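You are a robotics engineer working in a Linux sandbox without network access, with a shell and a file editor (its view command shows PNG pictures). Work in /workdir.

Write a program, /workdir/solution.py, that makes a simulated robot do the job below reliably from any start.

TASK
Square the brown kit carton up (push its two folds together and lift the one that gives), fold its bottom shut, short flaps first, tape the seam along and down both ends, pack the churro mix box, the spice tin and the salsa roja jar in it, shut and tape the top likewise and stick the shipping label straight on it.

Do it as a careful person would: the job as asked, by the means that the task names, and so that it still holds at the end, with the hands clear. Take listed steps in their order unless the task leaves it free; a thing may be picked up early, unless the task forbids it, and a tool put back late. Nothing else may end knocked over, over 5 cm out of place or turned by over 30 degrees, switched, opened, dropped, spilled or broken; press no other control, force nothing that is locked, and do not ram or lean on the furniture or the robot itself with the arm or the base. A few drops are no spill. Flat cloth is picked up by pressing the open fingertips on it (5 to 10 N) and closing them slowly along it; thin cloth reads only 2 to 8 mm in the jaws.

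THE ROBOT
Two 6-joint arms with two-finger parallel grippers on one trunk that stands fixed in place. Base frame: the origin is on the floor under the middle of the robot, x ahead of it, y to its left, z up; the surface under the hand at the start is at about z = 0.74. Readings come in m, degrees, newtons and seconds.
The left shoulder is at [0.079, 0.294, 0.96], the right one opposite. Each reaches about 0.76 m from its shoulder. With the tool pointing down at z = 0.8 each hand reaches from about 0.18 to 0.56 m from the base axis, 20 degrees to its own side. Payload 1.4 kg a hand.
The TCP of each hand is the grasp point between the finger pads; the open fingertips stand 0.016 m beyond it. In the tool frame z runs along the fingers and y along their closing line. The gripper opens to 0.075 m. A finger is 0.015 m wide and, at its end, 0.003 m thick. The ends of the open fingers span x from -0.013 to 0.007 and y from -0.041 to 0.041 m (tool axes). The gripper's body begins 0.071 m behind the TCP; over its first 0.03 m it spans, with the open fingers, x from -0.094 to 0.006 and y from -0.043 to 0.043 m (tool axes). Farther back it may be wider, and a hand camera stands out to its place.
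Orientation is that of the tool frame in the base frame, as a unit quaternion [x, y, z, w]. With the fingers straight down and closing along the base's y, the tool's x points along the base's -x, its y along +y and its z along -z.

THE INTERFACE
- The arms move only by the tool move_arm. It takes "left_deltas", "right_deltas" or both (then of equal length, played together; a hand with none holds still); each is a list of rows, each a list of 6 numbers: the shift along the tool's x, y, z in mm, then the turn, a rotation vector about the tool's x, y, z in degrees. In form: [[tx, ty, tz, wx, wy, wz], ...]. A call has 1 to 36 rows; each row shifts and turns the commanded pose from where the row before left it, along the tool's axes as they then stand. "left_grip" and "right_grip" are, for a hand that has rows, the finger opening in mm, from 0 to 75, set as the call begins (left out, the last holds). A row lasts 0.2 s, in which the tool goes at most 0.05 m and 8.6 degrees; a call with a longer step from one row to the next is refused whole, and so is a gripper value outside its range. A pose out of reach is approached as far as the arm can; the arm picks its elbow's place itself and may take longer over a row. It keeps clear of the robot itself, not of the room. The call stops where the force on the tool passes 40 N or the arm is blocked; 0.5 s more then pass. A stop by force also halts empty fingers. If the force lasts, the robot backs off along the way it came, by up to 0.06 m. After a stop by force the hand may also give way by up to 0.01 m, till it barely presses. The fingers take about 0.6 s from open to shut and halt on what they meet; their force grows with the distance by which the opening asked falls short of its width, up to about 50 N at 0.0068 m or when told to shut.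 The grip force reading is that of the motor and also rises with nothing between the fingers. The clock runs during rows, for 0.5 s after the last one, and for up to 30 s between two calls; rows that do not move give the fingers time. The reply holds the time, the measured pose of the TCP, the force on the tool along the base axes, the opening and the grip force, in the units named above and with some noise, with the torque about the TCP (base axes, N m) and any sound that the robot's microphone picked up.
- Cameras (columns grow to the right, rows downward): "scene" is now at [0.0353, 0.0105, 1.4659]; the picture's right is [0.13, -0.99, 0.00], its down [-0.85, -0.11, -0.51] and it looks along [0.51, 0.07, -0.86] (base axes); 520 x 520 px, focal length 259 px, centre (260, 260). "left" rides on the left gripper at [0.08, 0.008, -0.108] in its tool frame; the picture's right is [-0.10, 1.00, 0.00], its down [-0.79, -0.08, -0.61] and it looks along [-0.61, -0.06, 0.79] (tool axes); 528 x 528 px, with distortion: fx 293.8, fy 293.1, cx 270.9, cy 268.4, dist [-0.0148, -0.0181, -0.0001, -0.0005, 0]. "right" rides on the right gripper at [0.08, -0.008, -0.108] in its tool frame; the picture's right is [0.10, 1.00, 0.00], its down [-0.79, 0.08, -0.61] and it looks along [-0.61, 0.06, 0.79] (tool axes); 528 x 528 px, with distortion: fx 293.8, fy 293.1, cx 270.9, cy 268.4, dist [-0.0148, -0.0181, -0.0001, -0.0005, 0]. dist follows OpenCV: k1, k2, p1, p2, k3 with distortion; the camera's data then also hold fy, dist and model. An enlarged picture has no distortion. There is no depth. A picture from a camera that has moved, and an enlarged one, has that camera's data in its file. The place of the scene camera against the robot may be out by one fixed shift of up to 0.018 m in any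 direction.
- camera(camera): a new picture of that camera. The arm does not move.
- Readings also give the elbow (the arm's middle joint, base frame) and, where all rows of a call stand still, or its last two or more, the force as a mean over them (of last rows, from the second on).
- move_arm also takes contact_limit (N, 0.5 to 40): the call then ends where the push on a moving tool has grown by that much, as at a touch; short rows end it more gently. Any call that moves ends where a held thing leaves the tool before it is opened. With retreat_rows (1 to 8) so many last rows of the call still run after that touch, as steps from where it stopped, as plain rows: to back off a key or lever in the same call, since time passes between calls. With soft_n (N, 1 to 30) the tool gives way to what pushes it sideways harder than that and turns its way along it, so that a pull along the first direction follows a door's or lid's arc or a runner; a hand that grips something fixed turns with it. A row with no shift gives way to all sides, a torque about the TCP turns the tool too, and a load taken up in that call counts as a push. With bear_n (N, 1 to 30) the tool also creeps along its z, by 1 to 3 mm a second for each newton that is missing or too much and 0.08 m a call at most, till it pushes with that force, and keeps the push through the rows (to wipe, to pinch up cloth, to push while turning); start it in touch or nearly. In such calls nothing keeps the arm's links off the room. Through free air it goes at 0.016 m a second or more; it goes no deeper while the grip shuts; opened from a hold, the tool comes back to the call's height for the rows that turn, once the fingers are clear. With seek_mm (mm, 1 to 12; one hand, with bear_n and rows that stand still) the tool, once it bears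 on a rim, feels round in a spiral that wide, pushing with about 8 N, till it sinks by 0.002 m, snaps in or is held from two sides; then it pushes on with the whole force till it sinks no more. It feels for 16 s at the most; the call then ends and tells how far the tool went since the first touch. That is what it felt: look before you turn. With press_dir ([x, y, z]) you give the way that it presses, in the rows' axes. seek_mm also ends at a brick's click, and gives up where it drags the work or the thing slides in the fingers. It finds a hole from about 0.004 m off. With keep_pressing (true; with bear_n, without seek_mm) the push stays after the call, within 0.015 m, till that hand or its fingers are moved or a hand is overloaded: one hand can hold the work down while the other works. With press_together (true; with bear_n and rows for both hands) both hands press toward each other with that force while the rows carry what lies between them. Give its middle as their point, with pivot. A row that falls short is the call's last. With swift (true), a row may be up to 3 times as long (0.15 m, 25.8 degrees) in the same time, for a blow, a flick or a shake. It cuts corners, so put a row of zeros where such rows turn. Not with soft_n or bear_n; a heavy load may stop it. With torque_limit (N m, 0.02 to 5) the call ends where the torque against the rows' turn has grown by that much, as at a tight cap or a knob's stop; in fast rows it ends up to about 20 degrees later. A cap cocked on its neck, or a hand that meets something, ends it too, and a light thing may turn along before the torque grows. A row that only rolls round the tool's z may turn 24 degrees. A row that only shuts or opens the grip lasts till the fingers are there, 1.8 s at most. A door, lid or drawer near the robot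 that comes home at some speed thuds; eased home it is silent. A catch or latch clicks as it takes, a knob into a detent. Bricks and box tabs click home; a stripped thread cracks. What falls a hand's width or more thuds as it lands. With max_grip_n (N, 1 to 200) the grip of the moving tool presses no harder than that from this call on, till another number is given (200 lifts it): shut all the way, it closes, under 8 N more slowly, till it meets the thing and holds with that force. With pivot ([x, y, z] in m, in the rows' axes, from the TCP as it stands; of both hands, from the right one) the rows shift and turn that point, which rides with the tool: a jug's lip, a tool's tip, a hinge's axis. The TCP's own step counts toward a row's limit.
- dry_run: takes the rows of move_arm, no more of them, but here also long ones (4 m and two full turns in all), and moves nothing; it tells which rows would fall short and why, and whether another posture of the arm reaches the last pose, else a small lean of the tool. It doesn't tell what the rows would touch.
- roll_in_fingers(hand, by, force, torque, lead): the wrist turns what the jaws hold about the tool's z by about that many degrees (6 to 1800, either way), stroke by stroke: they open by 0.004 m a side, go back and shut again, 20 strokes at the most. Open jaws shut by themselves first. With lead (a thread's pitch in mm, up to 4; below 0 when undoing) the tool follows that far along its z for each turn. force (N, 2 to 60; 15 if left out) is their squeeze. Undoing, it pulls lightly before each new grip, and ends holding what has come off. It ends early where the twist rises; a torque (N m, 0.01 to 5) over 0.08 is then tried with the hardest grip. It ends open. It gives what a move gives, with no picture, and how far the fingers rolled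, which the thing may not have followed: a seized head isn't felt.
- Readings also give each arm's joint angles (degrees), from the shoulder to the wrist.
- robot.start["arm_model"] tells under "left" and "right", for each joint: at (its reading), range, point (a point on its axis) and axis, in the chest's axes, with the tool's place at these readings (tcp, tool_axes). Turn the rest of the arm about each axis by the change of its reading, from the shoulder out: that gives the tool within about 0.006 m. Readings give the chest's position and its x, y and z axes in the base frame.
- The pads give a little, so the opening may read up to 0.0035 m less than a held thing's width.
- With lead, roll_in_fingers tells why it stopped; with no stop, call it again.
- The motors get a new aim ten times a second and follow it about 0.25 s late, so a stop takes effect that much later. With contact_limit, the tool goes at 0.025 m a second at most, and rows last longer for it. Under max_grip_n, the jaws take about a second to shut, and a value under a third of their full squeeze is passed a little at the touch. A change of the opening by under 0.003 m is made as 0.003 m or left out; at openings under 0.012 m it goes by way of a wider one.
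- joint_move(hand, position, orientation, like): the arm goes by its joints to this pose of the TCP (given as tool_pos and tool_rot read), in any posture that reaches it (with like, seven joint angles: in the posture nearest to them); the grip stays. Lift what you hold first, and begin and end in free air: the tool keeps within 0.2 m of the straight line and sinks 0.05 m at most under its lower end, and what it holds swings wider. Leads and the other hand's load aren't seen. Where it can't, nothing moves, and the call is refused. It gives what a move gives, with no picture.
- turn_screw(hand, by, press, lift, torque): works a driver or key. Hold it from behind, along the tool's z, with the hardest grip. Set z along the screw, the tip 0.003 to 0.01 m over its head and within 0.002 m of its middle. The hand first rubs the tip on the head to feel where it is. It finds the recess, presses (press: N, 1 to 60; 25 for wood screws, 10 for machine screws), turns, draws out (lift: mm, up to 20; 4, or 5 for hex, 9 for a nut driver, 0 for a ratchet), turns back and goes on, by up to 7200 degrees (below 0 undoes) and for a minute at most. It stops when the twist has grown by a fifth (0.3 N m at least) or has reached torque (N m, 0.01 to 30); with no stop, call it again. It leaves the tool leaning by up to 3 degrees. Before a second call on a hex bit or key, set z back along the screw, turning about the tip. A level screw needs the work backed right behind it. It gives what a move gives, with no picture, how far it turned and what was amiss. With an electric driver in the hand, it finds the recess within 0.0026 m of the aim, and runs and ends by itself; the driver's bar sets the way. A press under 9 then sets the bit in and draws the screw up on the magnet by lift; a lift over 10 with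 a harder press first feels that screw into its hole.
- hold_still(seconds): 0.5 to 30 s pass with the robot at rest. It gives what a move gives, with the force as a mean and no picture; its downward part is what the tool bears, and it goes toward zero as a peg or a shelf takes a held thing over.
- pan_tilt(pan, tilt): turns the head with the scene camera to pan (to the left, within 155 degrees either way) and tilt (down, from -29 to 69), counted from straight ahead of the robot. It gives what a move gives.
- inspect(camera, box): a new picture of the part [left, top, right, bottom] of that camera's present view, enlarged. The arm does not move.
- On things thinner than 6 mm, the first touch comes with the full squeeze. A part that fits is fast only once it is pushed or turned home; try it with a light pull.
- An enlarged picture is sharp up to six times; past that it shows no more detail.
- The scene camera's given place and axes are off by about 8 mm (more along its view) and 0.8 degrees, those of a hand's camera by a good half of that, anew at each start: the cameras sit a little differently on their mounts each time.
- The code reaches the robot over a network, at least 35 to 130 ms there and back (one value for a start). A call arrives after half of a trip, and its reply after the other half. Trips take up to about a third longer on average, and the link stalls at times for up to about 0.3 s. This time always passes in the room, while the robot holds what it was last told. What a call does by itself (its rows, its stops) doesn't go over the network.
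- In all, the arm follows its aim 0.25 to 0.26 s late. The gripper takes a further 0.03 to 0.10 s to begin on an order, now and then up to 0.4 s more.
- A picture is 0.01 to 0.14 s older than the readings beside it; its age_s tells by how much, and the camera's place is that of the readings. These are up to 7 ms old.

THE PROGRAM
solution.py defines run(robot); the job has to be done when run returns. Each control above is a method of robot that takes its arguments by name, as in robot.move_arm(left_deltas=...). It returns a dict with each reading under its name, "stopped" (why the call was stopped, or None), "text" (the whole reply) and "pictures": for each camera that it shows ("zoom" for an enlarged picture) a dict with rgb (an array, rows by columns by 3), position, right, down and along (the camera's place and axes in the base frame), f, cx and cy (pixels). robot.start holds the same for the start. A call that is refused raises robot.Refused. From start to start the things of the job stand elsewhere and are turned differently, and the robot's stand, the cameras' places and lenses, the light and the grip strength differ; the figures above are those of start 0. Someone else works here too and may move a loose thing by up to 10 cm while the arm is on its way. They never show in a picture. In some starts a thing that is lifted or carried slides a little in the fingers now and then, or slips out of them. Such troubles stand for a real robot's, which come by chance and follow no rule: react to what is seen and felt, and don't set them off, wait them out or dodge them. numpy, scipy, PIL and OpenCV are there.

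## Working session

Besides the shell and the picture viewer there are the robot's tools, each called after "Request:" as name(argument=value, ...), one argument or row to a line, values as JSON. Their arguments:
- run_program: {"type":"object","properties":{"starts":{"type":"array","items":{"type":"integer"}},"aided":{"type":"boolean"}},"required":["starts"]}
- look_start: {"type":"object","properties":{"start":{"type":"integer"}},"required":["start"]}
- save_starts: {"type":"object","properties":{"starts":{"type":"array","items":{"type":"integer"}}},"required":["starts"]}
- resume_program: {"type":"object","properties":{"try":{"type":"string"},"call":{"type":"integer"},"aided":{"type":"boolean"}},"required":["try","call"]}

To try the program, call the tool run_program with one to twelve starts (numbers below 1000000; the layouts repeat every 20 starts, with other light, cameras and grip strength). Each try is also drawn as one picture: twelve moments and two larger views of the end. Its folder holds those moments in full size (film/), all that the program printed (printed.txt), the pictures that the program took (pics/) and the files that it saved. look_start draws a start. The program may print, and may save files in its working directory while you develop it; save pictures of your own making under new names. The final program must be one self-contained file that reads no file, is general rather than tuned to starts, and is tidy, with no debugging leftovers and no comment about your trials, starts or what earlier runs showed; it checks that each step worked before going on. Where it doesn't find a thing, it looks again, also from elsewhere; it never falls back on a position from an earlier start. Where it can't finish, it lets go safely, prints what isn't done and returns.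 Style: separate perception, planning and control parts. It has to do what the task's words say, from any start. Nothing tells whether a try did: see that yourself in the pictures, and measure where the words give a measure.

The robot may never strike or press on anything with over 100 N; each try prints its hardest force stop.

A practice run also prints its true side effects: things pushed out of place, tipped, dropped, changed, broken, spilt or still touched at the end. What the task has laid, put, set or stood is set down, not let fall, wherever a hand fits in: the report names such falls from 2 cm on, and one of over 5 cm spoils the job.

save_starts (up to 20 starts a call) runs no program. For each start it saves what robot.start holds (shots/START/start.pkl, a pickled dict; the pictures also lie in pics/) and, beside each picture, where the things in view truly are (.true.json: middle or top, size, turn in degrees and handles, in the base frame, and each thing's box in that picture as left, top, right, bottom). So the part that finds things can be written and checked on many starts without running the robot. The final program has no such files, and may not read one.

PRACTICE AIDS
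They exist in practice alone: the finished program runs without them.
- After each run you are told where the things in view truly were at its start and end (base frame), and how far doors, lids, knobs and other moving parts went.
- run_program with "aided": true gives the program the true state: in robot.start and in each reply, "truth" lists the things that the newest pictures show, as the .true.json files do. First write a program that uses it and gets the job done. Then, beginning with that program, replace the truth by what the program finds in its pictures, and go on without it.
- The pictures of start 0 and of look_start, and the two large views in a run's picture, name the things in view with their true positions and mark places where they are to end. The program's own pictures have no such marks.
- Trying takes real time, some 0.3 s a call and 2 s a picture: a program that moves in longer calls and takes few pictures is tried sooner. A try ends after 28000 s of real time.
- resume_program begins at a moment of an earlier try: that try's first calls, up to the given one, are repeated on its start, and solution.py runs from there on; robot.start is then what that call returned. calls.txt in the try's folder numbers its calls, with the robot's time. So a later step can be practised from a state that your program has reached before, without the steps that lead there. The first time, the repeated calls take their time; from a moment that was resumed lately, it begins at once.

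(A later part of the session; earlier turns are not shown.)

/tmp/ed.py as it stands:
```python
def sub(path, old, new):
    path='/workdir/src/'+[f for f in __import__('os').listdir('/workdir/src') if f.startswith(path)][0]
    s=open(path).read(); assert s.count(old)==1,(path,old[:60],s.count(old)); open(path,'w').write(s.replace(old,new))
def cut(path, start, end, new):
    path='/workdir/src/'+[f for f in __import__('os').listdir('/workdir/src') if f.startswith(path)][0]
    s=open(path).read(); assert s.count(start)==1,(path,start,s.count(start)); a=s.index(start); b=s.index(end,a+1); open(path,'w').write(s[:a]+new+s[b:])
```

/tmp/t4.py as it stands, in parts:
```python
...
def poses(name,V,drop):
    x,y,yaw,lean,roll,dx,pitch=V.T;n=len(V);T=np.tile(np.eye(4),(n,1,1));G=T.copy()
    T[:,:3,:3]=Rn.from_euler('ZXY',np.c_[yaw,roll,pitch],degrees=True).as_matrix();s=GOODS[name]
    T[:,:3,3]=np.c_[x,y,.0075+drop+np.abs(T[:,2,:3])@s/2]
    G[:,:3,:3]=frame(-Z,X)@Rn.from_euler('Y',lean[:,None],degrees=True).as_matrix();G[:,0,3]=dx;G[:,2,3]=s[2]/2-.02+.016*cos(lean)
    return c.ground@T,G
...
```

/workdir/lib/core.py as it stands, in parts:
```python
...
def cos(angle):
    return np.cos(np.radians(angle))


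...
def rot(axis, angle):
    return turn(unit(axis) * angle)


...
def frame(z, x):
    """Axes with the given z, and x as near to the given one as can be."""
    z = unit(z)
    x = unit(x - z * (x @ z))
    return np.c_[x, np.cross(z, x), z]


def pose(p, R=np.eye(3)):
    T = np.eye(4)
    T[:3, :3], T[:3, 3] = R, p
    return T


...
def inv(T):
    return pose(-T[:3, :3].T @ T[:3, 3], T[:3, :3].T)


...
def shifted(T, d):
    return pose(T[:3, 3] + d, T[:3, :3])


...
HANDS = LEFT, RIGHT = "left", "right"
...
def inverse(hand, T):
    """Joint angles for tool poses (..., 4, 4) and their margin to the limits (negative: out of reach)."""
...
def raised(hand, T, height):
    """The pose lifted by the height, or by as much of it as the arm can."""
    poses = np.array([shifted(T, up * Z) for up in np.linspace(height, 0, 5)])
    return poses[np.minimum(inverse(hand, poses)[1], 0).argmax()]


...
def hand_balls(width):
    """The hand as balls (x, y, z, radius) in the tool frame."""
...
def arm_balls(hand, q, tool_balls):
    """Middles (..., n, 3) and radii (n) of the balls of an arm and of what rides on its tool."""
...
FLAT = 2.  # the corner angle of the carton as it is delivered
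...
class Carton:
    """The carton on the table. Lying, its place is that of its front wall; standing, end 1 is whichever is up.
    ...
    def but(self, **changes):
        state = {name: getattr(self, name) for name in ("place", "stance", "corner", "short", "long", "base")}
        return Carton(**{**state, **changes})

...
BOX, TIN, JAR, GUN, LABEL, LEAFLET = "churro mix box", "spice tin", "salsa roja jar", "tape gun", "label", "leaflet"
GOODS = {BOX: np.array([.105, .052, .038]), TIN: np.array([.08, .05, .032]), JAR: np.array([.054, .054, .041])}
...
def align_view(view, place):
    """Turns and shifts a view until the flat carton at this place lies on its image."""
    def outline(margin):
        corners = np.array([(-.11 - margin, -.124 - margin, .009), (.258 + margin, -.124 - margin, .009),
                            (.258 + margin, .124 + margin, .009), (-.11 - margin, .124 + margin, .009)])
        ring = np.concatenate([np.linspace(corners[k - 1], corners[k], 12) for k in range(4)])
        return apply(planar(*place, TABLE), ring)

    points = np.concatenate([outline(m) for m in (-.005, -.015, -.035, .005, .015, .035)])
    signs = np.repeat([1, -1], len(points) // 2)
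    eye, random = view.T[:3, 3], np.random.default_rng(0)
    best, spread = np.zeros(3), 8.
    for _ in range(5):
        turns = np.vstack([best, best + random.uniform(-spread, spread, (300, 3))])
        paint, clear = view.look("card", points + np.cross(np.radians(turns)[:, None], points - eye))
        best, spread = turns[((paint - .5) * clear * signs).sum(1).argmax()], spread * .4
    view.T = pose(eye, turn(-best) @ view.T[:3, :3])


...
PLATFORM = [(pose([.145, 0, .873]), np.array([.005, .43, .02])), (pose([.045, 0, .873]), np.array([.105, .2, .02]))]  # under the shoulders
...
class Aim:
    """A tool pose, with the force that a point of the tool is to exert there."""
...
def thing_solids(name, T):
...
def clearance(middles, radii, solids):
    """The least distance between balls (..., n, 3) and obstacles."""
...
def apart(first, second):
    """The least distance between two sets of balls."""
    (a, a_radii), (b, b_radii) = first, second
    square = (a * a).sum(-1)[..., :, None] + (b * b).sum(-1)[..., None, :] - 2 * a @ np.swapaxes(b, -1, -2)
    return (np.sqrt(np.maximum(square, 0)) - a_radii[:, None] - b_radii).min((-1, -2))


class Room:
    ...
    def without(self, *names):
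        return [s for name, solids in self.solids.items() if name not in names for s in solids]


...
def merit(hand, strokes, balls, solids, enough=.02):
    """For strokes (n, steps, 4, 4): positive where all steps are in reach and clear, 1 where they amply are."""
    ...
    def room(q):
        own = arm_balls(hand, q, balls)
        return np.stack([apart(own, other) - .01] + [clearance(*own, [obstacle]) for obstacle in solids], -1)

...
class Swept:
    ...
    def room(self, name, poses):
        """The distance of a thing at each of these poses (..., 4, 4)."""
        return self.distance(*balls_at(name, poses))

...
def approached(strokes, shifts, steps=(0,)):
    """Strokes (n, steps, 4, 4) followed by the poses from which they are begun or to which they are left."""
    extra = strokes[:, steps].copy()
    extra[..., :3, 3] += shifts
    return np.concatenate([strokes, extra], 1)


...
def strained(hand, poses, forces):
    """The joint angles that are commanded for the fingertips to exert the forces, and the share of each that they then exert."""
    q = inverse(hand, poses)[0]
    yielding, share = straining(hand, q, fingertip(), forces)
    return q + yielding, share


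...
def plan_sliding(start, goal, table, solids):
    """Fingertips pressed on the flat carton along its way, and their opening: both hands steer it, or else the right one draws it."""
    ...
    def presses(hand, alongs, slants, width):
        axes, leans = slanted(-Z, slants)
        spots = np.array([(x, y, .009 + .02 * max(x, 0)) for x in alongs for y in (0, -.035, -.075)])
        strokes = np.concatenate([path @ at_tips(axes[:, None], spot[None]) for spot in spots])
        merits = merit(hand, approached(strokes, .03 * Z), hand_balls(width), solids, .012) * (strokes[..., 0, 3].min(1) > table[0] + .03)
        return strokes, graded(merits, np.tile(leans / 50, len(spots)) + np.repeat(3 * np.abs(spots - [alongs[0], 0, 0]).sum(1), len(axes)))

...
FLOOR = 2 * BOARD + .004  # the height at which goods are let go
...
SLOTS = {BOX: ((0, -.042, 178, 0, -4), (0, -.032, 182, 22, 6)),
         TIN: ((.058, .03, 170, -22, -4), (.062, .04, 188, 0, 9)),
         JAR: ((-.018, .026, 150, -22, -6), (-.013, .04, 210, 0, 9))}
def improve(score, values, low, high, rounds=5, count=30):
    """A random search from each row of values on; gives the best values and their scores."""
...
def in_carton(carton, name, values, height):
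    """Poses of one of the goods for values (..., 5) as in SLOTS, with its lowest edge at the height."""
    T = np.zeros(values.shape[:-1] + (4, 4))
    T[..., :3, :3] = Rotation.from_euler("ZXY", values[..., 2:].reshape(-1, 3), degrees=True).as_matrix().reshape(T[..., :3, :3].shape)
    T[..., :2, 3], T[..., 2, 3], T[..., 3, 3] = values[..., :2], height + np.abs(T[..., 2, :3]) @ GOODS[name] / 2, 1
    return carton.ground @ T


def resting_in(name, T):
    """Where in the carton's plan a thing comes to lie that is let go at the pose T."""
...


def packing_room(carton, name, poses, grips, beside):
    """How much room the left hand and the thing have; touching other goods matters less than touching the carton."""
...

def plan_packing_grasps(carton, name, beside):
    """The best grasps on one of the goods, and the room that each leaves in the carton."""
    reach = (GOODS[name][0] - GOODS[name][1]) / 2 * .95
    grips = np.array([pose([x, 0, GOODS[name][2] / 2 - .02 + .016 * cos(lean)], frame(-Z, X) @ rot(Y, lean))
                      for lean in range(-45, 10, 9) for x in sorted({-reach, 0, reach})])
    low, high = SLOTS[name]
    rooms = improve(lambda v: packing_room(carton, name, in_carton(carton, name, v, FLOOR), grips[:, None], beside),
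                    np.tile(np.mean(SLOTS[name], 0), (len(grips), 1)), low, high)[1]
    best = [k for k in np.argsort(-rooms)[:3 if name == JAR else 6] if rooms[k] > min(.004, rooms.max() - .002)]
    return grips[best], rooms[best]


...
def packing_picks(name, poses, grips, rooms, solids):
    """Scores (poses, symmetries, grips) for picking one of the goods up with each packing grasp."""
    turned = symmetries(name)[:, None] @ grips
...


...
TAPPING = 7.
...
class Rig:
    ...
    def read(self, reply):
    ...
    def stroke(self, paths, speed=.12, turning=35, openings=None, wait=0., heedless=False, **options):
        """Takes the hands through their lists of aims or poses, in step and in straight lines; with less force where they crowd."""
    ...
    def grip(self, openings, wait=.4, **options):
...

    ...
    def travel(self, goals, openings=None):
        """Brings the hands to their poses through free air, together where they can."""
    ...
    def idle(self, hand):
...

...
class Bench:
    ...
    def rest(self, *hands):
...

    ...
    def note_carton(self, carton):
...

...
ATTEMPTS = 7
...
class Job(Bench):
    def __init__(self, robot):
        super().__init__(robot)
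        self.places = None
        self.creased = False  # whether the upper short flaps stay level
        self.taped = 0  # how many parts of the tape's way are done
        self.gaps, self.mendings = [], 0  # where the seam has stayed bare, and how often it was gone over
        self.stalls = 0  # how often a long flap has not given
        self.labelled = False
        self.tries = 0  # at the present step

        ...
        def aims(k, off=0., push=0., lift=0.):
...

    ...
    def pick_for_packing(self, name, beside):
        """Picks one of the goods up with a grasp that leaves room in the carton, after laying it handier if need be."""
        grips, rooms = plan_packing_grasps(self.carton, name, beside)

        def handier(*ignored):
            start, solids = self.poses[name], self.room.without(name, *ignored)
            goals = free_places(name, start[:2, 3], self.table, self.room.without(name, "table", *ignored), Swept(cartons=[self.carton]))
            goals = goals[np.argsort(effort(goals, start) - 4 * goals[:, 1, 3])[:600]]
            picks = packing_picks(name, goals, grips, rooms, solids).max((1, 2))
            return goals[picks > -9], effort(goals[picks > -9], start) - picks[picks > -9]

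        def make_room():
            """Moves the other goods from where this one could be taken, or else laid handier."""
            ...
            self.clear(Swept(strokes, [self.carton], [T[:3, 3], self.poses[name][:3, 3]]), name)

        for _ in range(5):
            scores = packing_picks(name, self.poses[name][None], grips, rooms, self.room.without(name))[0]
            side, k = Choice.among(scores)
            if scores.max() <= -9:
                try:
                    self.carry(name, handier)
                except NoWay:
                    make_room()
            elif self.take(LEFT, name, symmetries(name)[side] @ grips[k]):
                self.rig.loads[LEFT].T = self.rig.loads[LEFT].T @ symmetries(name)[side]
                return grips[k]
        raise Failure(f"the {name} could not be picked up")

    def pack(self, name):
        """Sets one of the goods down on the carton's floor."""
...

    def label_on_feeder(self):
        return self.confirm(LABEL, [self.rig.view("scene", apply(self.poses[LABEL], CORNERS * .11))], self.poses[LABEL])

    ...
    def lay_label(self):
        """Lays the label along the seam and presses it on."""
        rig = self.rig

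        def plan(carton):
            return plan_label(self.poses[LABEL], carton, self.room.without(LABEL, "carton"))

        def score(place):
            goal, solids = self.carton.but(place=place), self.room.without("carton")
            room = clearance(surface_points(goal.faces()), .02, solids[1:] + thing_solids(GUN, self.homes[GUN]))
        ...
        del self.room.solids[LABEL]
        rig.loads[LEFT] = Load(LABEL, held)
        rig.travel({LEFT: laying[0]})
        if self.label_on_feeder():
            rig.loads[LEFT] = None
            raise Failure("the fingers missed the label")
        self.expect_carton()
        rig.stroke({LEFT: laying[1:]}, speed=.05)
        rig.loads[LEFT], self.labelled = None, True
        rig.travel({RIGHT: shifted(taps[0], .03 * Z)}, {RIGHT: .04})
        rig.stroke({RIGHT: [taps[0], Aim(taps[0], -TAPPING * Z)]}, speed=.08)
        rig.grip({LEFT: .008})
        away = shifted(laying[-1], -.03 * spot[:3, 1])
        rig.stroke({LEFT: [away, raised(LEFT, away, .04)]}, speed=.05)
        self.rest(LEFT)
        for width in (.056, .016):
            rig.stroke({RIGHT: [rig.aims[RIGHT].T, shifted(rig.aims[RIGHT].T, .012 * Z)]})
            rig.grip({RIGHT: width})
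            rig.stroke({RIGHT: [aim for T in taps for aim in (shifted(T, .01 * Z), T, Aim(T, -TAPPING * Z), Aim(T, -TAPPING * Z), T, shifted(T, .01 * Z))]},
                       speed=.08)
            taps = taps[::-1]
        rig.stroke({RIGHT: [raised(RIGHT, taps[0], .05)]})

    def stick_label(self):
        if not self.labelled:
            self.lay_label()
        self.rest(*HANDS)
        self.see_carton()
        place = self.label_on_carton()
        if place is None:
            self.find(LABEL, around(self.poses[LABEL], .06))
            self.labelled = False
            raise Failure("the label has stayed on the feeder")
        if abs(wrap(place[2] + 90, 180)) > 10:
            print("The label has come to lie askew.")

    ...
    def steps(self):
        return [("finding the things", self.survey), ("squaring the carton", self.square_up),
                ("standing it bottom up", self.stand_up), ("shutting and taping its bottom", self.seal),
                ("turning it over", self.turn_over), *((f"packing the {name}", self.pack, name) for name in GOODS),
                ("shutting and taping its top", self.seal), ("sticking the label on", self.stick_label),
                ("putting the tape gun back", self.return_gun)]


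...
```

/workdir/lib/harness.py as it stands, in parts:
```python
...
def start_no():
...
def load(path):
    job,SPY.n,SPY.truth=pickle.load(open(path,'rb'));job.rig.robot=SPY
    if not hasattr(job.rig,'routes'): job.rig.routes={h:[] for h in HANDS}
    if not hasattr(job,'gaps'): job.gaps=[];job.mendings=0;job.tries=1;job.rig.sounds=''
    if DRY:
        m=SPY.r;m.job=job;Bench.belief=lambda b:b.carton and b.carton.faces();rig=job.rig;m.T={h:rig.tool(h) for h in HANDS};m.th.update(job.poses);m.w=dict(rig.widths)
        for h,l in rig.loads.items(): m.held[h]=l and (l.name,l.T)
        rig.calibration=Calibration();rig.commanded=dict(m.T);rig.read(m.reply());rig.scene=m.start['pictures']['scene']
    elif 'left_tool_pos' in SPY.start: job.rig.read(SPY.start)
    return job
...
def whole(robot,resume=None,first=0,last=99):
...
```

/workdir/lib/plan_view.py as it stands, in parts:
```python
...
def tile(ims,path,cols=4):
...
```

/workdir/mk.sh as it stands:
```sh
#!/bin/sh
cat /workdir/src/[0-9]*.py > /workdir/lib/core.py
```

```bash
cd /workdir; ls -l --time-style=+%H:%M runs/071_start*/log.txt runs/071_start73/film.png | awk '{print $6,$7}' | tr '\n' ' '; echo; sed -n '/DONE 0/,/DONE 1/p' runs/071_start70/log.txt | cut -c1-170 | grep -v confirm | head -40; sed -n '/DONE 8/,/DONE 9/p' runs/071_start65/log.txt | cut -c1-170; W=150 ./tt 071 65 560 575; grep -A12 "^567" runs/071_start65/stops.txt | grep -E "right_(joint|cont|tool_pos)" | cut -c1-150
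```

```text
00:17 runs/071_start60/log.txt 00:28 runs/071_start62/log.txt 00:18 runs/071_start64/log.txt 00:26 runs/071_start65/log.txt 00:24 runs/071_start66/log.txt 23:53 runs/071_start68/log.txt 00:14 runs/071_start69/log.txt 00:30 runs/071_start70/log.txt 00:29 runs/071_start71/log.txt 00:17 runs/071_start72/log.txt 00:00 runs/071_start73/film.png 00:39 runs/071_start73/log.txt 00:17 runs/071_start79/log.txt 
[21 22s] DONE 0 finding the things
[58 104s]  see slide_flat/expect_carton 0.80 lying [308 -99 -78] c2 [0 0 0 0] err [-12 -0 -1] c2 [0 -0 0 0]
[63 104s] FAIL whole/square_up/slide_flat/stroke the robot is in its own way
At 104 s, squaring the carton: the robot is in its own way. Trying again.
[67 111s]  see whole/recover 0.77 lying [308 -99 -78] c2 [0 0 0 0] err [-12 -0 -1] c2 [0 -0 0 0]
[69 117s]  see slide_flat/expect_carton 0.73 lying [308 -99 -78] c2 [0 0 0 0] err [-12 -0 -1] c2 [0 -0 0 0]
[74 117s] FAIL whole/square_up/slide_flat/stroke the robot is in its own way
At 117 s, squaring the carton: the robot is in its own way. Trying again.
[78 124s]  see whole/recover 0.76 lying [308 -99 -78] c2 [0 0 0 0] err [-12 -0 -1] c2 [0 -0 0 0]
[80 130s]  see slide_flat/expect_carton 0.77 lying [308 -99 -78] c2 [0 0 0 0] err [-12 -0 -1] c2 [0 -0 0 0]
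[85 130s] FAIL whole/square_up/slide_flat/stroke the robot is in its own way
At 130 s, squaring the carton: the robot is in its own way. Trying again.
[89 137s]  see whole/recover 0.74 lying [308 -99 -78] c2 [0 0 0 0] err [-12 -0 -1] c2 [0 -0 0 0]
[91 142s]  see slide_flat/expect_carton 0.76 lying [308 -99 -78] c2 [0 0 0 0] err [-12 -0 -1] c2 [0 -0 0 0]
[96 142s] FAIL whole/square_up/slide_flat/stroke the robot is in its own way
At 142 s, squaring the carton: the robot is in its own way. Trying again.
[100 150s]  see whole/recover 0.72 lying [308 -99 -78] c2 [0 0 0 0] err [-12 -0 -1] c2 [0 -0 0 0]
[102 155s]  see slide_flat/expect_carton 0.80 lying [308 -99 -78] c2 [0 0 0 0] err [-12 -0 -1] c2 [0 -0 0 0]
[105 165s]  see square_up/slide_flat 0.66 lying [439 -200 -105] c2 [0 0 0 0] err [-13 -2 -1] c2 [0 -0 0 0]
[108 170s]  see slide_flat/expect_carton 0.84 lying [439 -200 -105] c2 [0 0 0 0] err [-13 -2 -1] c2 [0 -0 0 0]
[111 176s]  see square_up/slide_flat 0.64 lying [446 -214 -102] c2 [0 0 0 0] err [-14 -1 -1] c2 [0 -0 0 0]
[114 181s]  see break_open/expect_carton 0.65 lying [446 -214 -102] c2 [0 0 0 0] err [-14 -1 -1] c2 [0 -0 0 0]
[122 202s]  see square_up/square 0.59 lying [456 -190 -105] c90 [0 0 0 0] err [-14 -2 -1] c90 [0 -0 0 0]
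[122 202s] DONE 1 squaring the carton
[517 826s] DONE 8 shutting and taping its top
[522 835s]  see turn/expect_carton 0.84 on its sh [453 -140 -94] c88 [90 90 90 90] err [-2 0 -1] c88 [90 90 90 90]
[526 842s]  see shift/turn 0.74 on its sh [446 -240 -66] c88 [90 90 90 90] err [-1 -1 1] c88 [90 90 90 90]
[528 845s]  confirm label True [702 6 -62] [-5 1 1]
[532 857s]  confirm label True [702 6 -63] [-5 1 0]
[546 868s]  confirm label False [702 6 -63] [281 264 -87]
[547 868s]  see lay_label/expect_carton 0.68 on its sh [446 -240 -66] c89 [90 90 90 90] err [-1 -1 1] c88 [90 90 90 90]
  !stopped move_arm stopped in row 19 (right hand): the force on the tool passed its limit at 40 N (the readings are from after the stop); the commanded pose is now the m
[567 901s] FAIL lay_label/stroke/drive/halt stopped in row 19 (right hand): the force on the tool passed its limit at 40 N (the readings are from after th
At 901 s, sticking the label on: stopped in row 19 (right hand): the force on the tool passed its limit at 40 N (the readings are from after the stop); the commanded pose
[573 905s]  see whole/recover 0.63 on its sh [446 -239 -66] c89 [90 90 90 90] err [-1 -1 1] c88 [90 90 90 90]
[574 905s]  see whole/stick_label 0.64 on its sh [446 -239 -66] c89 [90 90 90 90] err [-1 -1 1] c88 [90 90 90 90]
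[575 905s]  label at [-7 -32 -90] [[0.418, -0.249, 0.845], -156.0, 0]
[575 905s] DONE 9 sticking the label on
561 rest/travel/drive L lag[-2 3 2] F[-0 2 0] w9 R lag[1 -5 -5] F[1 1 4] w40 | [518 -208 792] -67 90 c88 [90 90 90 90]  
562 lay_label/drive R lag[1 -1 -1] F[-0 -0 -1] w40 | [518 -208 792] -67 90 c88 [90 90 90 90]  
563 stick_label/lay_label/grip R lag[1 -1 -1] F[-0 1 -0] w56 | [518 -208 792] -67 90 c88 [90 90 90 90]  
564 lay_label/drive R lag[-0 -2 -0] F[-0 -0 -1] w56 | [518 -208 792] -67 90 c88 [90 90 90 90]  
565 lay_label/drive R lag[0 -2 -1] F[1 1 -1] w56 | [518 -208 792] -67 90 c88 [90 90 90 90]  
566 stick_label/lay_label/grip R lag[-0 -2 0] F[-0 -1 -1] w16 | [518 -208 792] -67 90 c88 [90 90 90 90]  
569 lay_label/drive R lag[0 0 0] F[-0 0 0] w16 | [518 -208 792] -67 90 c88 [90 90 90 90]  ROW 19 (right hand): the force on the tool passed its limit 
570 relax/drive L lag[0 0 0] F[1 0 1] w9 R lag[-0 -0 -0] F[-0 -1 0] w16 | [518 -208 792] -67 90 c88 [90 90 90 90]  
571 back_off/drive R lag[-2 1 -3] F[2 5 -0] w16 | [518 -208 792] -67 90 c88 [90 90 90 90]  
572 rest/travel/drive R lag[-3 3 -3] F[2 1 1] w16 | [518 -208 792] -67 90 c88 [90 90 90 90]  
right_tool_pos: [0.41, -0.2512, 0.8617]
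right_contact_force: [0.2, 0.3, 0.5]
```

```bash
cd /workdir; W=175 ./tt 071 62 398 408; echo; W=175 ./tt 071 62 446 474 | awk 'NR<16 || NR%3==0'; echo; W=175 ./tt 071 64 110 118; echo; W=175 ./tt 071 66 150 157; echo;  W=175 ./tt 071 65 189 196; echo; W=175 ./tt 071 62 155 162
```

```text
398 fold/drive L lag[-1 2 -1] F[1 -1 5] w2 R lag[2 0 -3] F[0 4 2] w0 | [518 -126 792] -87 90 c88 [62 87 -0 93]  
400 fold/drive L lag[-1 2 -1] F[4 0 5] w2 R lag[1 -18 -14] F[0 -4 1] w0 | [518 -126 792] -87 90 c88 [62 88 -0 93]  
402 fold/drive L lag[0 3 -1] F[1 -1 3] w2 R lag[6 -19 -6] F[-0 -7 5] w0 | [522 -123 792] -86 90 c88 [23 85 -1 93]  
404 fold/drive L lag[0 3 -1] F[-0 -2 4] w2 R lag[5 -6 -4] F[1 -6 4] w0 | [522 -123 792] -86 90 c88 [13 85 -1 93]  
406 fold/drive L lag[1 2 -0] F[-0 -0 4] w2 R lag[4 24 7] F[-0 -4 6] w0 | [522 -123 792] -86 90 c88 [-14 85 -1 93]  
408 fold/drive L lag[-1 4 -1] F[-2 -4 3] w2 R lag[3 -26 -30] F[1 6 -1] w0 | [520 -125 792] -87 90 c88 [6 85 -1 93]  

446 fold/drive L lag[-1 1 0] F[-1 -2 2] w2 R lag[0 -12 -4] F[1 -6 4] w0 | [513 -129 792] -88 90 c88 [79 89 -0 93]  
448 fold/drive L lag[0 -1 0] F[4 3 5] w2 R lag[0 -9 -3] F[0 -7 2] w0 | [513 -129 792] -88 90 c88 [87 89 -0 93]  
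450 slf/drive L lag[0 -1 0] F[0 1 4] w2 R lag[1 -21 -7] F[-1 -9 4] w0 | [513 -129 792] -88 90 c88 [90 90 -0 93]  
452 slf/drive L lag[1 0 1] F[-5 -3 0] w2 R lag[3 -9 -10] F[-2 2 16] w0 | [513 -129 792] -88 90 c88 [90 91 -0 93]  
453 prepare_taping/slf/grip L lag[0 1 1] F[-0 -1 -1] w30 R lag[2 -9 -10] F[-0 1 17] w0 | [513 -129 792] -88 90 c88 [90 91 -0 93]  
454 slf/drive L lag[-2 -0 -3] F[3 3 0] w30 R lag[3 -9 -10] F[-1 3 15] w0 | [513 -129 792] -88 90 c88 [90 91 -0 93]  
455 slf/drive L lag[2 1 2] F[-0 1 2] w0 R lag[2 -9 -10] F[-1 0 16] w0 | [513 -129 792] -88 90 c88 [90 91 -0 93]  
456 fold/drive L lag[2 -2 0] F[-1 -1 0] w0 R lag[2 -9 -10] F[-1 -1 16] w0 | [513 -129 792] -88 90 c88 [90 91 -0 93]  
457 fold/drive L lag[-3 -2 -7] F[-1 -6 3] w0 R lag[1 -11 -10] F[-0 3 17] w0 | [513 -129 792] -88 90 c88 [90 91 15 93]  
458 fold/drive L lag[-4 -4 -6] F[-2 -8 1] w0 R lag[2 -11 -10] F[-0 2 18] w0 | [513 -129 792] -88 90 c88 [90 91 29 93]  
459 fold/drive L lag[1 -3 4] F[-3 -9 3] w0 R lag[1 -11 -10] F[-1 3 16] w0 | [513 -129 792] -88 90 c88 [90 91 44 93]  
460 fold/drive L lag[1 -3 4] F[-1 -5 6] w0 R lag[3 -10 -10] F[-2 1 15] w0 | [513 -129 792] -88 90 c88 [90 91 55 93]  
461 fold/drive L lag[1 -6 14] F[-3 -7 10] w0 R lag[2 -9 -10] F[-1 2 17] w0 | [513 -130 792] -88 90 c88 [90 91 55 93]  
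462 fold/drive L lag[1 -7 14] F[-3 -6 15] w0 R lag[2 -9 -10] F[0 3 16] w0 | [513 -130 792] -88 90 c88 [90 91 56 93]  
463 fold/drive L lag[1 -6 11] F[-3 -6 18] w0 R lag[2 -10 -10] F[-1 5 15] w0 | [513 -130 792] -88 90 c88 [90 91 57 93]  
466 fold/drive L lag[1 -6 11] F[-4 -5 17] w0 R lag[2 -10 -10] F[-2 4 17] w0 | [513 -130 792] -88 90 c88 [90 91 57 93]  
469 fold/drive L lag[1 -6 11] F[-5 -6 17] w0 R lag[2 -10 -10] F[-1 5 16] w0 | [513 -130 792] -88 90 c88 [90 91 57 93]  
472 fold/drive L lag[1 -6 11] F[-5 -7 16] w0 R lag[2 -10 -10] F[0 4 16] w0 | [513 -130 792] -88 90 c88 [90 91 57 93]  

110 slf/drive L lag[1 -1 -3] F[-1 -3 -1] w60 | [371 -145 866] -88 90 c88 [-1 88 1 92]  
111 prepare_taping/slf/grip L lag[-0 -1 -2] F[-1 -1 -0] w2 | [371 -144 867] -89 90 c88 [-0 88 1 92]  
112 fold/drive L lag[-1 -1 -3] F[3 5 5] w2 R lag[-3 -1 1] F[0 4 2] w0 | [371 -144 867] -89 90 c88 [-0 88 2 92]  
113 fold/drive L lag[-3 -1 -4] F[-3 -5 1] w2 R lag[1 -6 -9] F[-0 7 4] w0 | [368 -144 866] -90 90 c87 [0 88 26 92]  
114 fold/drive L lag[-3 -4 -4] F[-2 -4 2] w2 R lag[2 -7 -12] F[1 10 3] w0 | [365 -144 866] -90 89 c87 [2 89 42 92]  
115 fold/drive L lag[-3 -10 -5] F[1 -2 5] w3 R lag[2 5 5] F[-0 8 4] w0 | [358 -144 866] -91 88 c87 [4 89 47 92]  
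116 fold/drive L lag[-3 -10 -5] F[-4 -7 1] w3 R lag[1 2 4] F[1 8 5] w0 | [358 -144 866] -91 88 c87 [4 89 53 92]  
117 fold/drive L lag[-3 -5 -5] F[-1 -1 5] w2 R lag[-0 -12 -7] F[1 -2 2] w0 | [362 -144 866] -90 90 c87 [1 89 79 92]  
118 fold/drive L lag[0 11 -4] F[-0 -3 0] w2 R lag[0 -20 -6] F[-2 -8 3] w0 | [385 -145 866] -87 90 c87 [-3 90 45 92]  

150 prepare_taping/slf/grip L lag[-1 -0 -3] F[1 1 0] w2 | [394 -124 867] -79 90 c88 [-1 88 1 86]  
151 fold/drive L lag[-2 -1 -4] F[6 4 6] w2 R lag[1 5 1] F[-1 6 2] w0 | [393 -124 866] -80 90 c87 [-0 88 2 86]  
152 fold/drive L lag[-3 1 -4] F[5 1 7] w2 R lag[2 -8 -14] F[-1 -2 1] w0 | [391 -124 866] -81 90 c87 [0 88 33 86]  
153 fold/drive L lag[-4 -3 -4] F[0 -2 4] w2 R lag[1 -3 -13] F[0 8 3] w0 | [387 -125 866] -81 89 c88 [2 88 44 86]  
154 fold/drive L lag[-3 -9 -4] F[3 -2 5] w2 R lag[3 8 7] F[-1 9 3] w0 | [380 -127 866] -82 88 c88 [4 89 47 86]  
155 fold/drive L lag[-4 -6 -4] F[1 -2 2] w2 R lag[2 1 0] F[-1 6 5] w0 | [382 -126 866] -81 90 c88 [2 89 61 86]  
156 fold/drive L lag[-4 -0 -4] F[-2 -2 0] w2 R lag[-0 -22 -15] F[1 -2 3] w0 | [389 -125 866] -81 90 c87 [0 90 84 89]  
157 fold/drive L lag[-2 7 -4] F[-4 -5 1] w2 R lag[2 -26 -29] F[-1 -5 -1] w0 | [400 -124 866] -79 90 c87 [-2 90 37 89]  

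189 prepare_taping/slf/grip L lag[1 -1 -4] F[1 1 1] w3 | [382 -142 866] -87 90 c88 [-0 88 1 87]  
190 fold/drive L lag[-1 -0 -5] F[4 5 6] w3 R lag[2 3 1] F[-0 6 2] w0 | [382 -141 867] -87 90 c88 [-0 88 2 87]  
191 fold/drive L lag[-2 1 -5] F[-2 -7 0] w3 R lag[5 -5 -14] F[0 -1 1] w0 | [380 -141 866] -88 90 c87 [0 88 29 87]  
192 fold/drive L lag[-2 -3 -5] F[-2 -4 4] w3 R lag[4 -6 -14] F[1 7 2] w0 | [376 -141 866] -88 89 c88 [2 88 44 87]  
193 fold/drive L lag[-2 -12 -6] F[-2 -5 1] w3 R lag[4 4 5] F[0 7 3] w0 | [367 -141 866] -89 88 c88 [4 88 48 87]  
194 fold/drive L lag[-2 -11 -6] F[-2 -5 2] w3 R lag[2 -1 2] F[0 7 4] w0 | [366 -141 866] -89 88 c88 [4 89 58 87]  
195 fold/drive L lag[-1 -4 -5] F[5 0 5] w3 R lag[-0 -21 -15] F[0 -5 3] w0 | [375 -141 866] -89 90 c88 [1 90 82 89]  
196 fold/drive L lag[-2 4 -5] F[1 -1 1] w3 R lag[4 -27 -29] F[0 -3 -0] w0 | [385 -139 866] -87 90 c87 [-1 89 38 88]  

155 prepare_taping/slf/grip L lag[-0 -2 -2] F[-1 -1 1] w2 | [374 -140 867] -87 90 c88 [0 95 -0 89]  
156 fold/drive L lag[-1 -2 -4] F[-4 -5 1] w2 R lag[2 3 1] F[0 2 0] w0 | [374 -140 867] -87 90 c88 [0 95 0 89]  
157 fold/drive L lag[-2 -0 -4] F[2 0 4] w2 R lag[3 -5 -11] F[1 5 4] w0 | [373 -140 866] -88 90 c88 [0 95 29 89]  
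158 fold/drive L lag[-2 -3 -4] F[-0 -2 5] w2 R lag[4 -3 -13] F[1 7 3] w0 | [370 -140 866] -88 89 c88 [2 95 44 89]  
160 fold/drive L lag[-2 -11 -5] F[-6 -9 1] w2 R lag[3 6 3] F[1 5 2] w0 | [362 -140 866] -89 88 c88 [4 95 49 89]  
161 fold/drive L lag[-3 -7 -4] F[-4 -4 2] w2 R lag[3 -6 -6] F[0 7 2] w0 | [365 -140 866] -89 90 c88 [2 95 68 89]  
162 fold/drive L lag[-3 4 -4] F[-6 -6 -0] w2 R lag[-0 -32 -28] F[1 -2 -2] w0 | [378 -138 867] -88 90 c87 [-0 95 32 89]  
```

```bash
cd /workdir; grep -n "PLATFORM" src/*.py | cut -c1-190; sed -n 84,101p src/50_room.py; cat > /tmp/s70.py <<'EOF'
import sys,pickle;sys.path.insert(0,'/workdir/lib')
from core import *
np.set_printoptions(precision=3,suppress=True,linewidth=200)
job=pickle.load(open('/workdir/runs/071_start70/ck_0.pkl','rb'))[0];j1=pickle.load(open('/workdir/runs/071_start70/ck_1.pkl','rb'))[0]
solids=j1.room.without('carton');print(job.carton.place,j1.places.squaring)
(strokes,w),score=plan_sliding(job.carton,Carton(j1.places.squaring,corner=FLAT),job.table,solids);print(score,w)
for h,p in strokes.items():
    q=inverse(h,p)[0];qs=strained(h,p,-5*Z)[0]
    print(h,q[0],clearance(*arm_balls(h,q,hand_balls(w)),PLATFORM),clearance(*arm_balls(h,qs,hand_balls(w)),PLATFORM))
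if len(strokes)==2: print(apart(*[arm_balls(h,inverse(h,p)[0],hand_balls(w)) for h,p in strokes.items()]))
job=pickle.load(open('/workdir/runs/071_start68/ck_4.pkl','rb'))[0];c=job.carton
for pre in ([],[TIN],[TIN,JAR]):
    beside=[s for o in pre for s in thing_solids(o,c.ground@resting_in(o,inv(c.ground)@in_carton(c,o,np.mean(SLOTS[o],0),FLOOR)))]
    print(pre,[(n[:5],plan_packing_grasps(c,n,beside)[1]) for n in GOODS if n not in pre])
    grips,rooms=plan_packing_grasps(c,BOX,beside);print(packing_picks(BOX,job.poses[BOX][None],grips,rooms,job.room.without(BOX,*pre)).max())
for n in GOODS:
    grips,rooms=plan_packing_grasps(c,n,[]);print(n,packing_picks(n,job.poses[n][None],grips,rooms,job.room.without(n)).max())
EOF
python /tmp/s70.py; grep -c crowded runs/071_start70/log.txt
```

```text
src/50_room.py:8:PLATFORM = [(pose([.145, 0, .873]), np.array([.005, .43, .02])), (pose([.045, 0, .873]), np.array([.105, .2, .02]))]  # under the shoulders
src/50_room.py:9:PEDESTAL = PLATFORM + [(pose([0, 0, .9]), np.array([.06, .06, .6])), (pose([.03, .01, 1.5]), np.array([.09, .12, .09]))]
src/52_handling.py:65:    at, solids = (poses[:, None] @ grips).reshape(-1, 4, 4), solids + [(T, half + .01) for T, half in PLATFORM]
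src/54_carton.py:448:        own = min(clearance(*rights[1], PLATFORM).min() / .015, (margin.min() - 2) / 8, 1)
src/60_rig.py:142:        if apart(*bodies).min() > .03 and all(clearance(*body, PLATFORM).min() > .008 for body in bodies):
class Room:
    """The obstacles by name."""

    def __init__(self):
        self.solids = {"table": [solid(pose([.7, -.1, TABLE - .058]), [1.1, 2.2, .1])], "robot": PEDESTAL}

    def without(self, *names):
        return [s for name, solids in self.solids.items() if name not in names for s in solids]


def ease(hand, poses, balls, solids):
    """For tool poses (..., 4, 4): the joints' margin and the clearance of the arm."""
    q, margin = inverse(hand, poses)
    clear = np.full(margin.shape, -1.)
    if (margin > 0).any():
        clear[margin > 0] = clearance(*arm_balls(hand, q[margin > 0], balls), solids)
    return margin, clear

[  0.307  -0.099 -77.607] [   0.46   -0.23 -102.  ]
0.40805679173708753 0
left [ 67.915  35.688 112.473  18.679  94.817 -70.247] [0.006 0.047 0.047 0.046 0.039] [0.008 0.044 0.047 0.046 0.037]
right [ 15.418  23.168 130.87   25.962  90.    -86.975] [0.04 0.04 0.04 0.04 0.04] [0.04 0.04 0.04 0.04 0.04]
[0.083 0.08  0.081 0.084 0.089]
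[] [('churr', array([-0.003, -0.003, -0.004, -0.005])), ('spice', array([0.011, 0.01 , 0.01 , 0.009, 0.009, 0.009])), ('salsa', array([-0.004, -0.004, -0.004]))]
0.07725667696897459
['spice tin'] [('churr', array([-0.003, -0.003, -0.004, -0.005])), ('salsa', array([-0.004, -0.004, -0.004]))]
0.07725667696897459
['spice tin', 'salsa roja jar'] [('churr', array([-0.003, -0.003, -0.004, -0.005]))]
0.07725667696897459
churro mix box 0.07725667696897459
spice tin -9.0
salsa roja jar 0.0012475529966947674
0
```

```bash
cd /workdir; cat > /tmp/s68.py <<'EOF'
import sys,pickle;sys.path.insert(0,'/workdir/lib')
from core import *
np.set_printoptions(precision=3,suppress=True,linewidth=200)
for s in (65,66,71,62):
    job=pickle.load(open(f'/workdir/runs/071_start{s}/ck_5.pkl','rb'))[0];c=job.carton
    print(s,c.place,[(n[:5],plan_packing_grasps(c,n,[])[1][[0,-1]]) for n in GOODS])
job=pickle.load(open('/workdir/runs/071_start68/ck_4.pkl','rb'))[0];print(job.carton.place,job.places.packing)
c=job.carton.but(place=job.places.packing);job.note_carton(c)
for name in GOODS:
    reach = (GOODS[name][0] - GOODS[name][1]) / 2 * .95
    st=[(lean,x) for lean in range(-45, 10, 9) for x in sorted({-reach, 0, reach})]
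    grips = np.array([pose([x, 0, GOODS[name][2] / 2 - .02 + .016 * cos(lean)], frame(-Z, X) @ rot(Y, lean)) for lean,x in st])
    low, high = SLOTS[name]
    rooms = improve(lambda v: packing_room(c, name, in_carton(c, name, v, FLOOR), grips[:, None], []),np.tile(np.mean(SLOTS[name], 0), (len(grips), 1)), low, high)[1]
    p=packing_picks(name,job.poses[name][None],grips,rooms,job.room.without(name))[0].max(0)
    print(name,[(a,round(b*1e3),round(r*1e3,1),round(q,2)) for (a,b),r,q in sorted(zip(st,rooms.tolist(),p.tolist()),key=lambda t:-t[1])])
EOF
python /tmp/s68.py | sed 's/np.float64//g'
```

```text
65 [  0.45   -0.009 -90.077] [('churr', array([0.004, 0.003])), ('spice', array([0.01 , 0.007])), ('salsa', array([0.01 , 0.004]))]
66 [  0.45   -0.01  -90.103] [('churr', array([0.003, 0.003])), ('spice', array([0.01 , 0.007])), ('salsa', array([0.01 , 0.009]))]
71 [  0.412  -0.035 -89.314] [('churr', array([0.007, 0.007])), ('spice', array([0.01 , 0.008])), ('salsa', array([0.008, 0.007]))]
62 [  0.396  -0.034 -89.543] [('churr', array([0.007, 0.004])), ('spice', array([0.01 , 0.007])), ('salsa', array([0.008, 0.007]))]
[  0.4    -0.158 -73.815] [  0.4    -0.035 -90.   ]
churro mix box [(-9, -25, 6.7, -9.0), (-18, -25, 3.9, -9.0), (0, -25, 0.9, -9.0), (-27, -25, 0.8, 0.48), (0, 0, 0.6, -9.0), (-9, 0, 0.2, -9.0), (-27, 25, -3.3, -9.0), (-9, 25, -3.8, -9.0), (-18, 25, -3.9, -0.35), (0, 25, -3.9, -9.0), (9, 25, -4.0, -9.0), (-36, 25, -4.4, -9.0), (-36, 0, -5.0, -9.0), (-45, 0, -5.3, -9.0), (-27, 0, -5.9, -0.57), (9, 0, -6.1, -9.0), (-45, 25, -8.6, -9.0), (-36, -25, -9.4, -0.63), (9, -25, -10.9, -9.0), (-18, 0, -11.7, -1.11), (-45, -25, -17.2, -9.0)]
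spice tin [(-36, 14, 10.2, -9.0), (-27, 14, 9.4, -9.0), (-36, 0, 9.1, -9.0), (-45, 0, 9.0, -9.0), (-45, 14, 8.5, -9.0), (-45, -14, 7.5, -9.0), (-18, 14, 4.9, -9.0), (-27, 0, 3.6, -9.0), (-36, -14, 3.2, -9.0), (-27, -14, -9.4, -9.0), (-18, 0, -9.6, -9.0), (-9, 14, -11.9, -9.0), (0, 14, -12.1, -9.0), (0, -14, -13.3, -0.93), (-9, -14, -13.5, -1.24), (-9, 0, -13.8, -9.0), (0, 0, -14.3, -9.0), (9, 14, -14.5, -9.0), (-18, -14, -14.8, -9.0), (9, 0, -16.1, -9.0), (9, -14, -26.8, -2.28)]
salsa roja jar [(9, 0, 8.4, 1.24), (0, 0, 7.2, 1.12), (-9, 0, 2.1, 0.61), (-27, 0, -4.0, 0.0), (-36, 0, -4.0, 0.0), (-18, 0, -4.6, -0.06), (-45, 0, -4.8, -0.08)]
```

```bash
cd /workdir; cat > /tmp/e5.py <<'EOF'
exec(open('/tmp/ed.py').read())
# packing: tighter grasps, then another order
sub('56','def plan_packing_grasps(carton, name, beside):','def plan_packing_grasps(carton, name, beside, enough=.004):')
sub('56','rooms[k] > min(.004, rooms.max() - .002)]','rooms[k] > min(enough, rooms.max() - .002)]')
sub('80','''        grips, rooms = plan_packing_grasps(self.carton, name, beside)

''','''        (grips, rooms), tight = plan_packing_grasps(self.carton, name, beside), False

''')
sub('80','''        for _ in range(5):
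            scores = packing_picks''','''        for _ in range(6):
            scores = packing_picks''')
sub('80','''                except NoWay:
                    make_room()
''','''                except NoWay:
                    if tight:
                        make_room()
                    (grips, rooms), tight = plan_packing_grasps(self.carton, name, beside, -.001), True
''')
sub('80','''    def label_on_feeder(self):''','''    def pack_in_turn(self, name):
        """Packs one of the goods, after one of the later ones if these hem it in."""
        try:
            self.pack(name)
        except NoWay:
            later = [other for other in GOODS if other not in (name, *self.packed)]
            if not later:
                raise
            self.pack(later[self.tries % len(later)])
            self.pack(name)

    def label_on_feeder(self):''')
sub('80','self.pack, name) for name in GOODS)','self.pack_in_turn, name) for name in GOODS)')
# sliding: keep off the platform
sub('50','PEDESTAL = PLATFORM +','WIDE_PLATFORM = [(T, half + .01) for T, half in PLATFORM]\nPEDESTAL = PLATFORM +')
sub('52','solids + [(T, half + .01) for T, half in PLATFORM]','solids + WIDE_PLATFORM')
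sub('54','merits = merit(hand, approached(strokes, .03 * Z), hand_balls(width), solids, .012) * (strokes[..., 0, 3].min(1) > table[0] + .03)',
 'merits = merit(hand, approached(strokes, .03 * Z), hand_balls(width), solids + WIDE_PLATFORM, .012)\n        merits *= strokes[..., 0, 3].min(1) > table[0] + .03')
# the label's pressing can be taken up again
sub('80','''        self.labelled = False
        self.tries''','''        self.labelled, self.taps = False, []  # the fingers' openings and poses on the lid that are still to press the label on
        self.tries''')
sub('80','''        rig.loads[LEFT], self.labelled = None, True
''','''        rig.loads[LEFT], self.labelled = None, True
        self.taps = [(width, inv(self.carton.lid) @ taps[::order]) for width, order in ((.056, 1), (.016, -1))]
''')
cut('80','        for width in (.056, .016):','    def stick_label(self):','''
    def press_label(self):
        """Taps the label down along its edges and then along its middle."""
        rig = self.rig
        if rig.idle(RIGHT):
            rig.travel({RIGHT: shifted(self.carton.lid @ self.taps[0][1][0], .03 * Z)}, {RIGHT: .04})
        while self.taps:
            width, taps = self.taps[0][0], self.carton.lid @ self.taps[0][1]
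            rig.stroke({RIGHT: [rig.aims[RIGHT].T, shifted(rig.aims[RIGHT].T, .012 * Z)]})
            rig.grip({RIGHT: width})
            rig.stroke({RIGHT: [aim for T in taps for aim in (shifted(T, .01 * Z), T, Aim(T, -TAPPING * Z), Aim(T, -TAPPING * Z), T, shifted(T, .01 * Z))]},
                       speed=.08)
            self.taps.pop(0)
        rig.stroke({RIGHT: [raised(RIGHT, taps[-1], .05)]})

''')
sub('80','''            self.lay_label()
        self.rest(*HANDS)
''','''            self.lay_label()
        if self.taps and self.tries < ATTEMPTS:
            self.press_label()
        self.rest(*HANDS)
''')
sub('80','"""Lays the label along the seam and presses it on."""','"""Lays the label along the seam; the right hand stays on it."""')
EOF
python /tmp/e5.py && ./mk.sh && sed -i "s/    if not hasattr(job,'gaps')/    job.__dict__.setdefault('taps',[]);job.__dict__.setdefault('stalls',0)\n    if not hasattr(job,'gaps')/" lib/harness.py && cat > dev/r8.py <<'EOF'
def body(robot):
    if start_no()==8: whole(robot,'/workdir/runs/071_start68/ck_4.pkl',5,8)
    if start_no()==5: whole(robot,'/workdir/runs/071_start65/ck_8.pkl',9)
EOF
SCRIPT=dev/r8.py N=40 PAT='^==|FAIL|Error|core.py|DONE|confirm' ./dd 8 5; python /tmp/s70.py | head -5
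```

```text
== 8
[273 13s] FAIL pack/pick_for_packing/carry/plan_transfer there is no way to carry the churro mix box
[277 17s]  confirm spice True [484 183 -90] [-1 4 -1]
[277 17s]  confirm churr True [583 182 -149] [1 2 2]
[288 35s] DONE 5 packing the churro mix box
[292 40s]  confirm spice True [484 183 -90] [-1 4 -1]
[303 56s] DONE 6 packing the spice tin
[307 61s]  confirm salsa True [321 201 9] [0 2 0]
[318 77s] DONE 7 packing the salsa roja jar
== time 77 cpu 8 pics 12 beyond []
== 5
[526 18s]  confirm label True [702 6 -62] [-5 1 1]
[530 29s]  confirm label True [702 6 -63] [-5 1 0]
[537 39s]  confirm label False [702 6 -63] [-5 1 0]
[555 75s] DONE 9 sticking the label on
[559 80s]  confirm tape  True [493 -563 40] [-2 -6 -5]
[569 90s]  confirm tape  True [560 -684 -2] [65 -127 -47]
[569 90s] DONE 10 putting the tape gun back
== time 95 cpu 13 pics 14 beyond []
[  0.307  -0.099 -77.607] [   0.46   -0.23 -102.  ]
0.328286611921221 0
left [ 68.197  37.368 109.025  24.612 100.773 -40.26 ] [0.018 0.048 0.047 0.046 0.037] [0.018 0.048 0.047 0.046 0.035]
right [ 15.418  23.168 130.87   25.962  90.    -86.975] [0.04 0.04 0.04 0.04 0.04] [0.04 0.04 0.04 0.04 0.04]
[0.079 0.075 0.075 0.078 0.082]
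```

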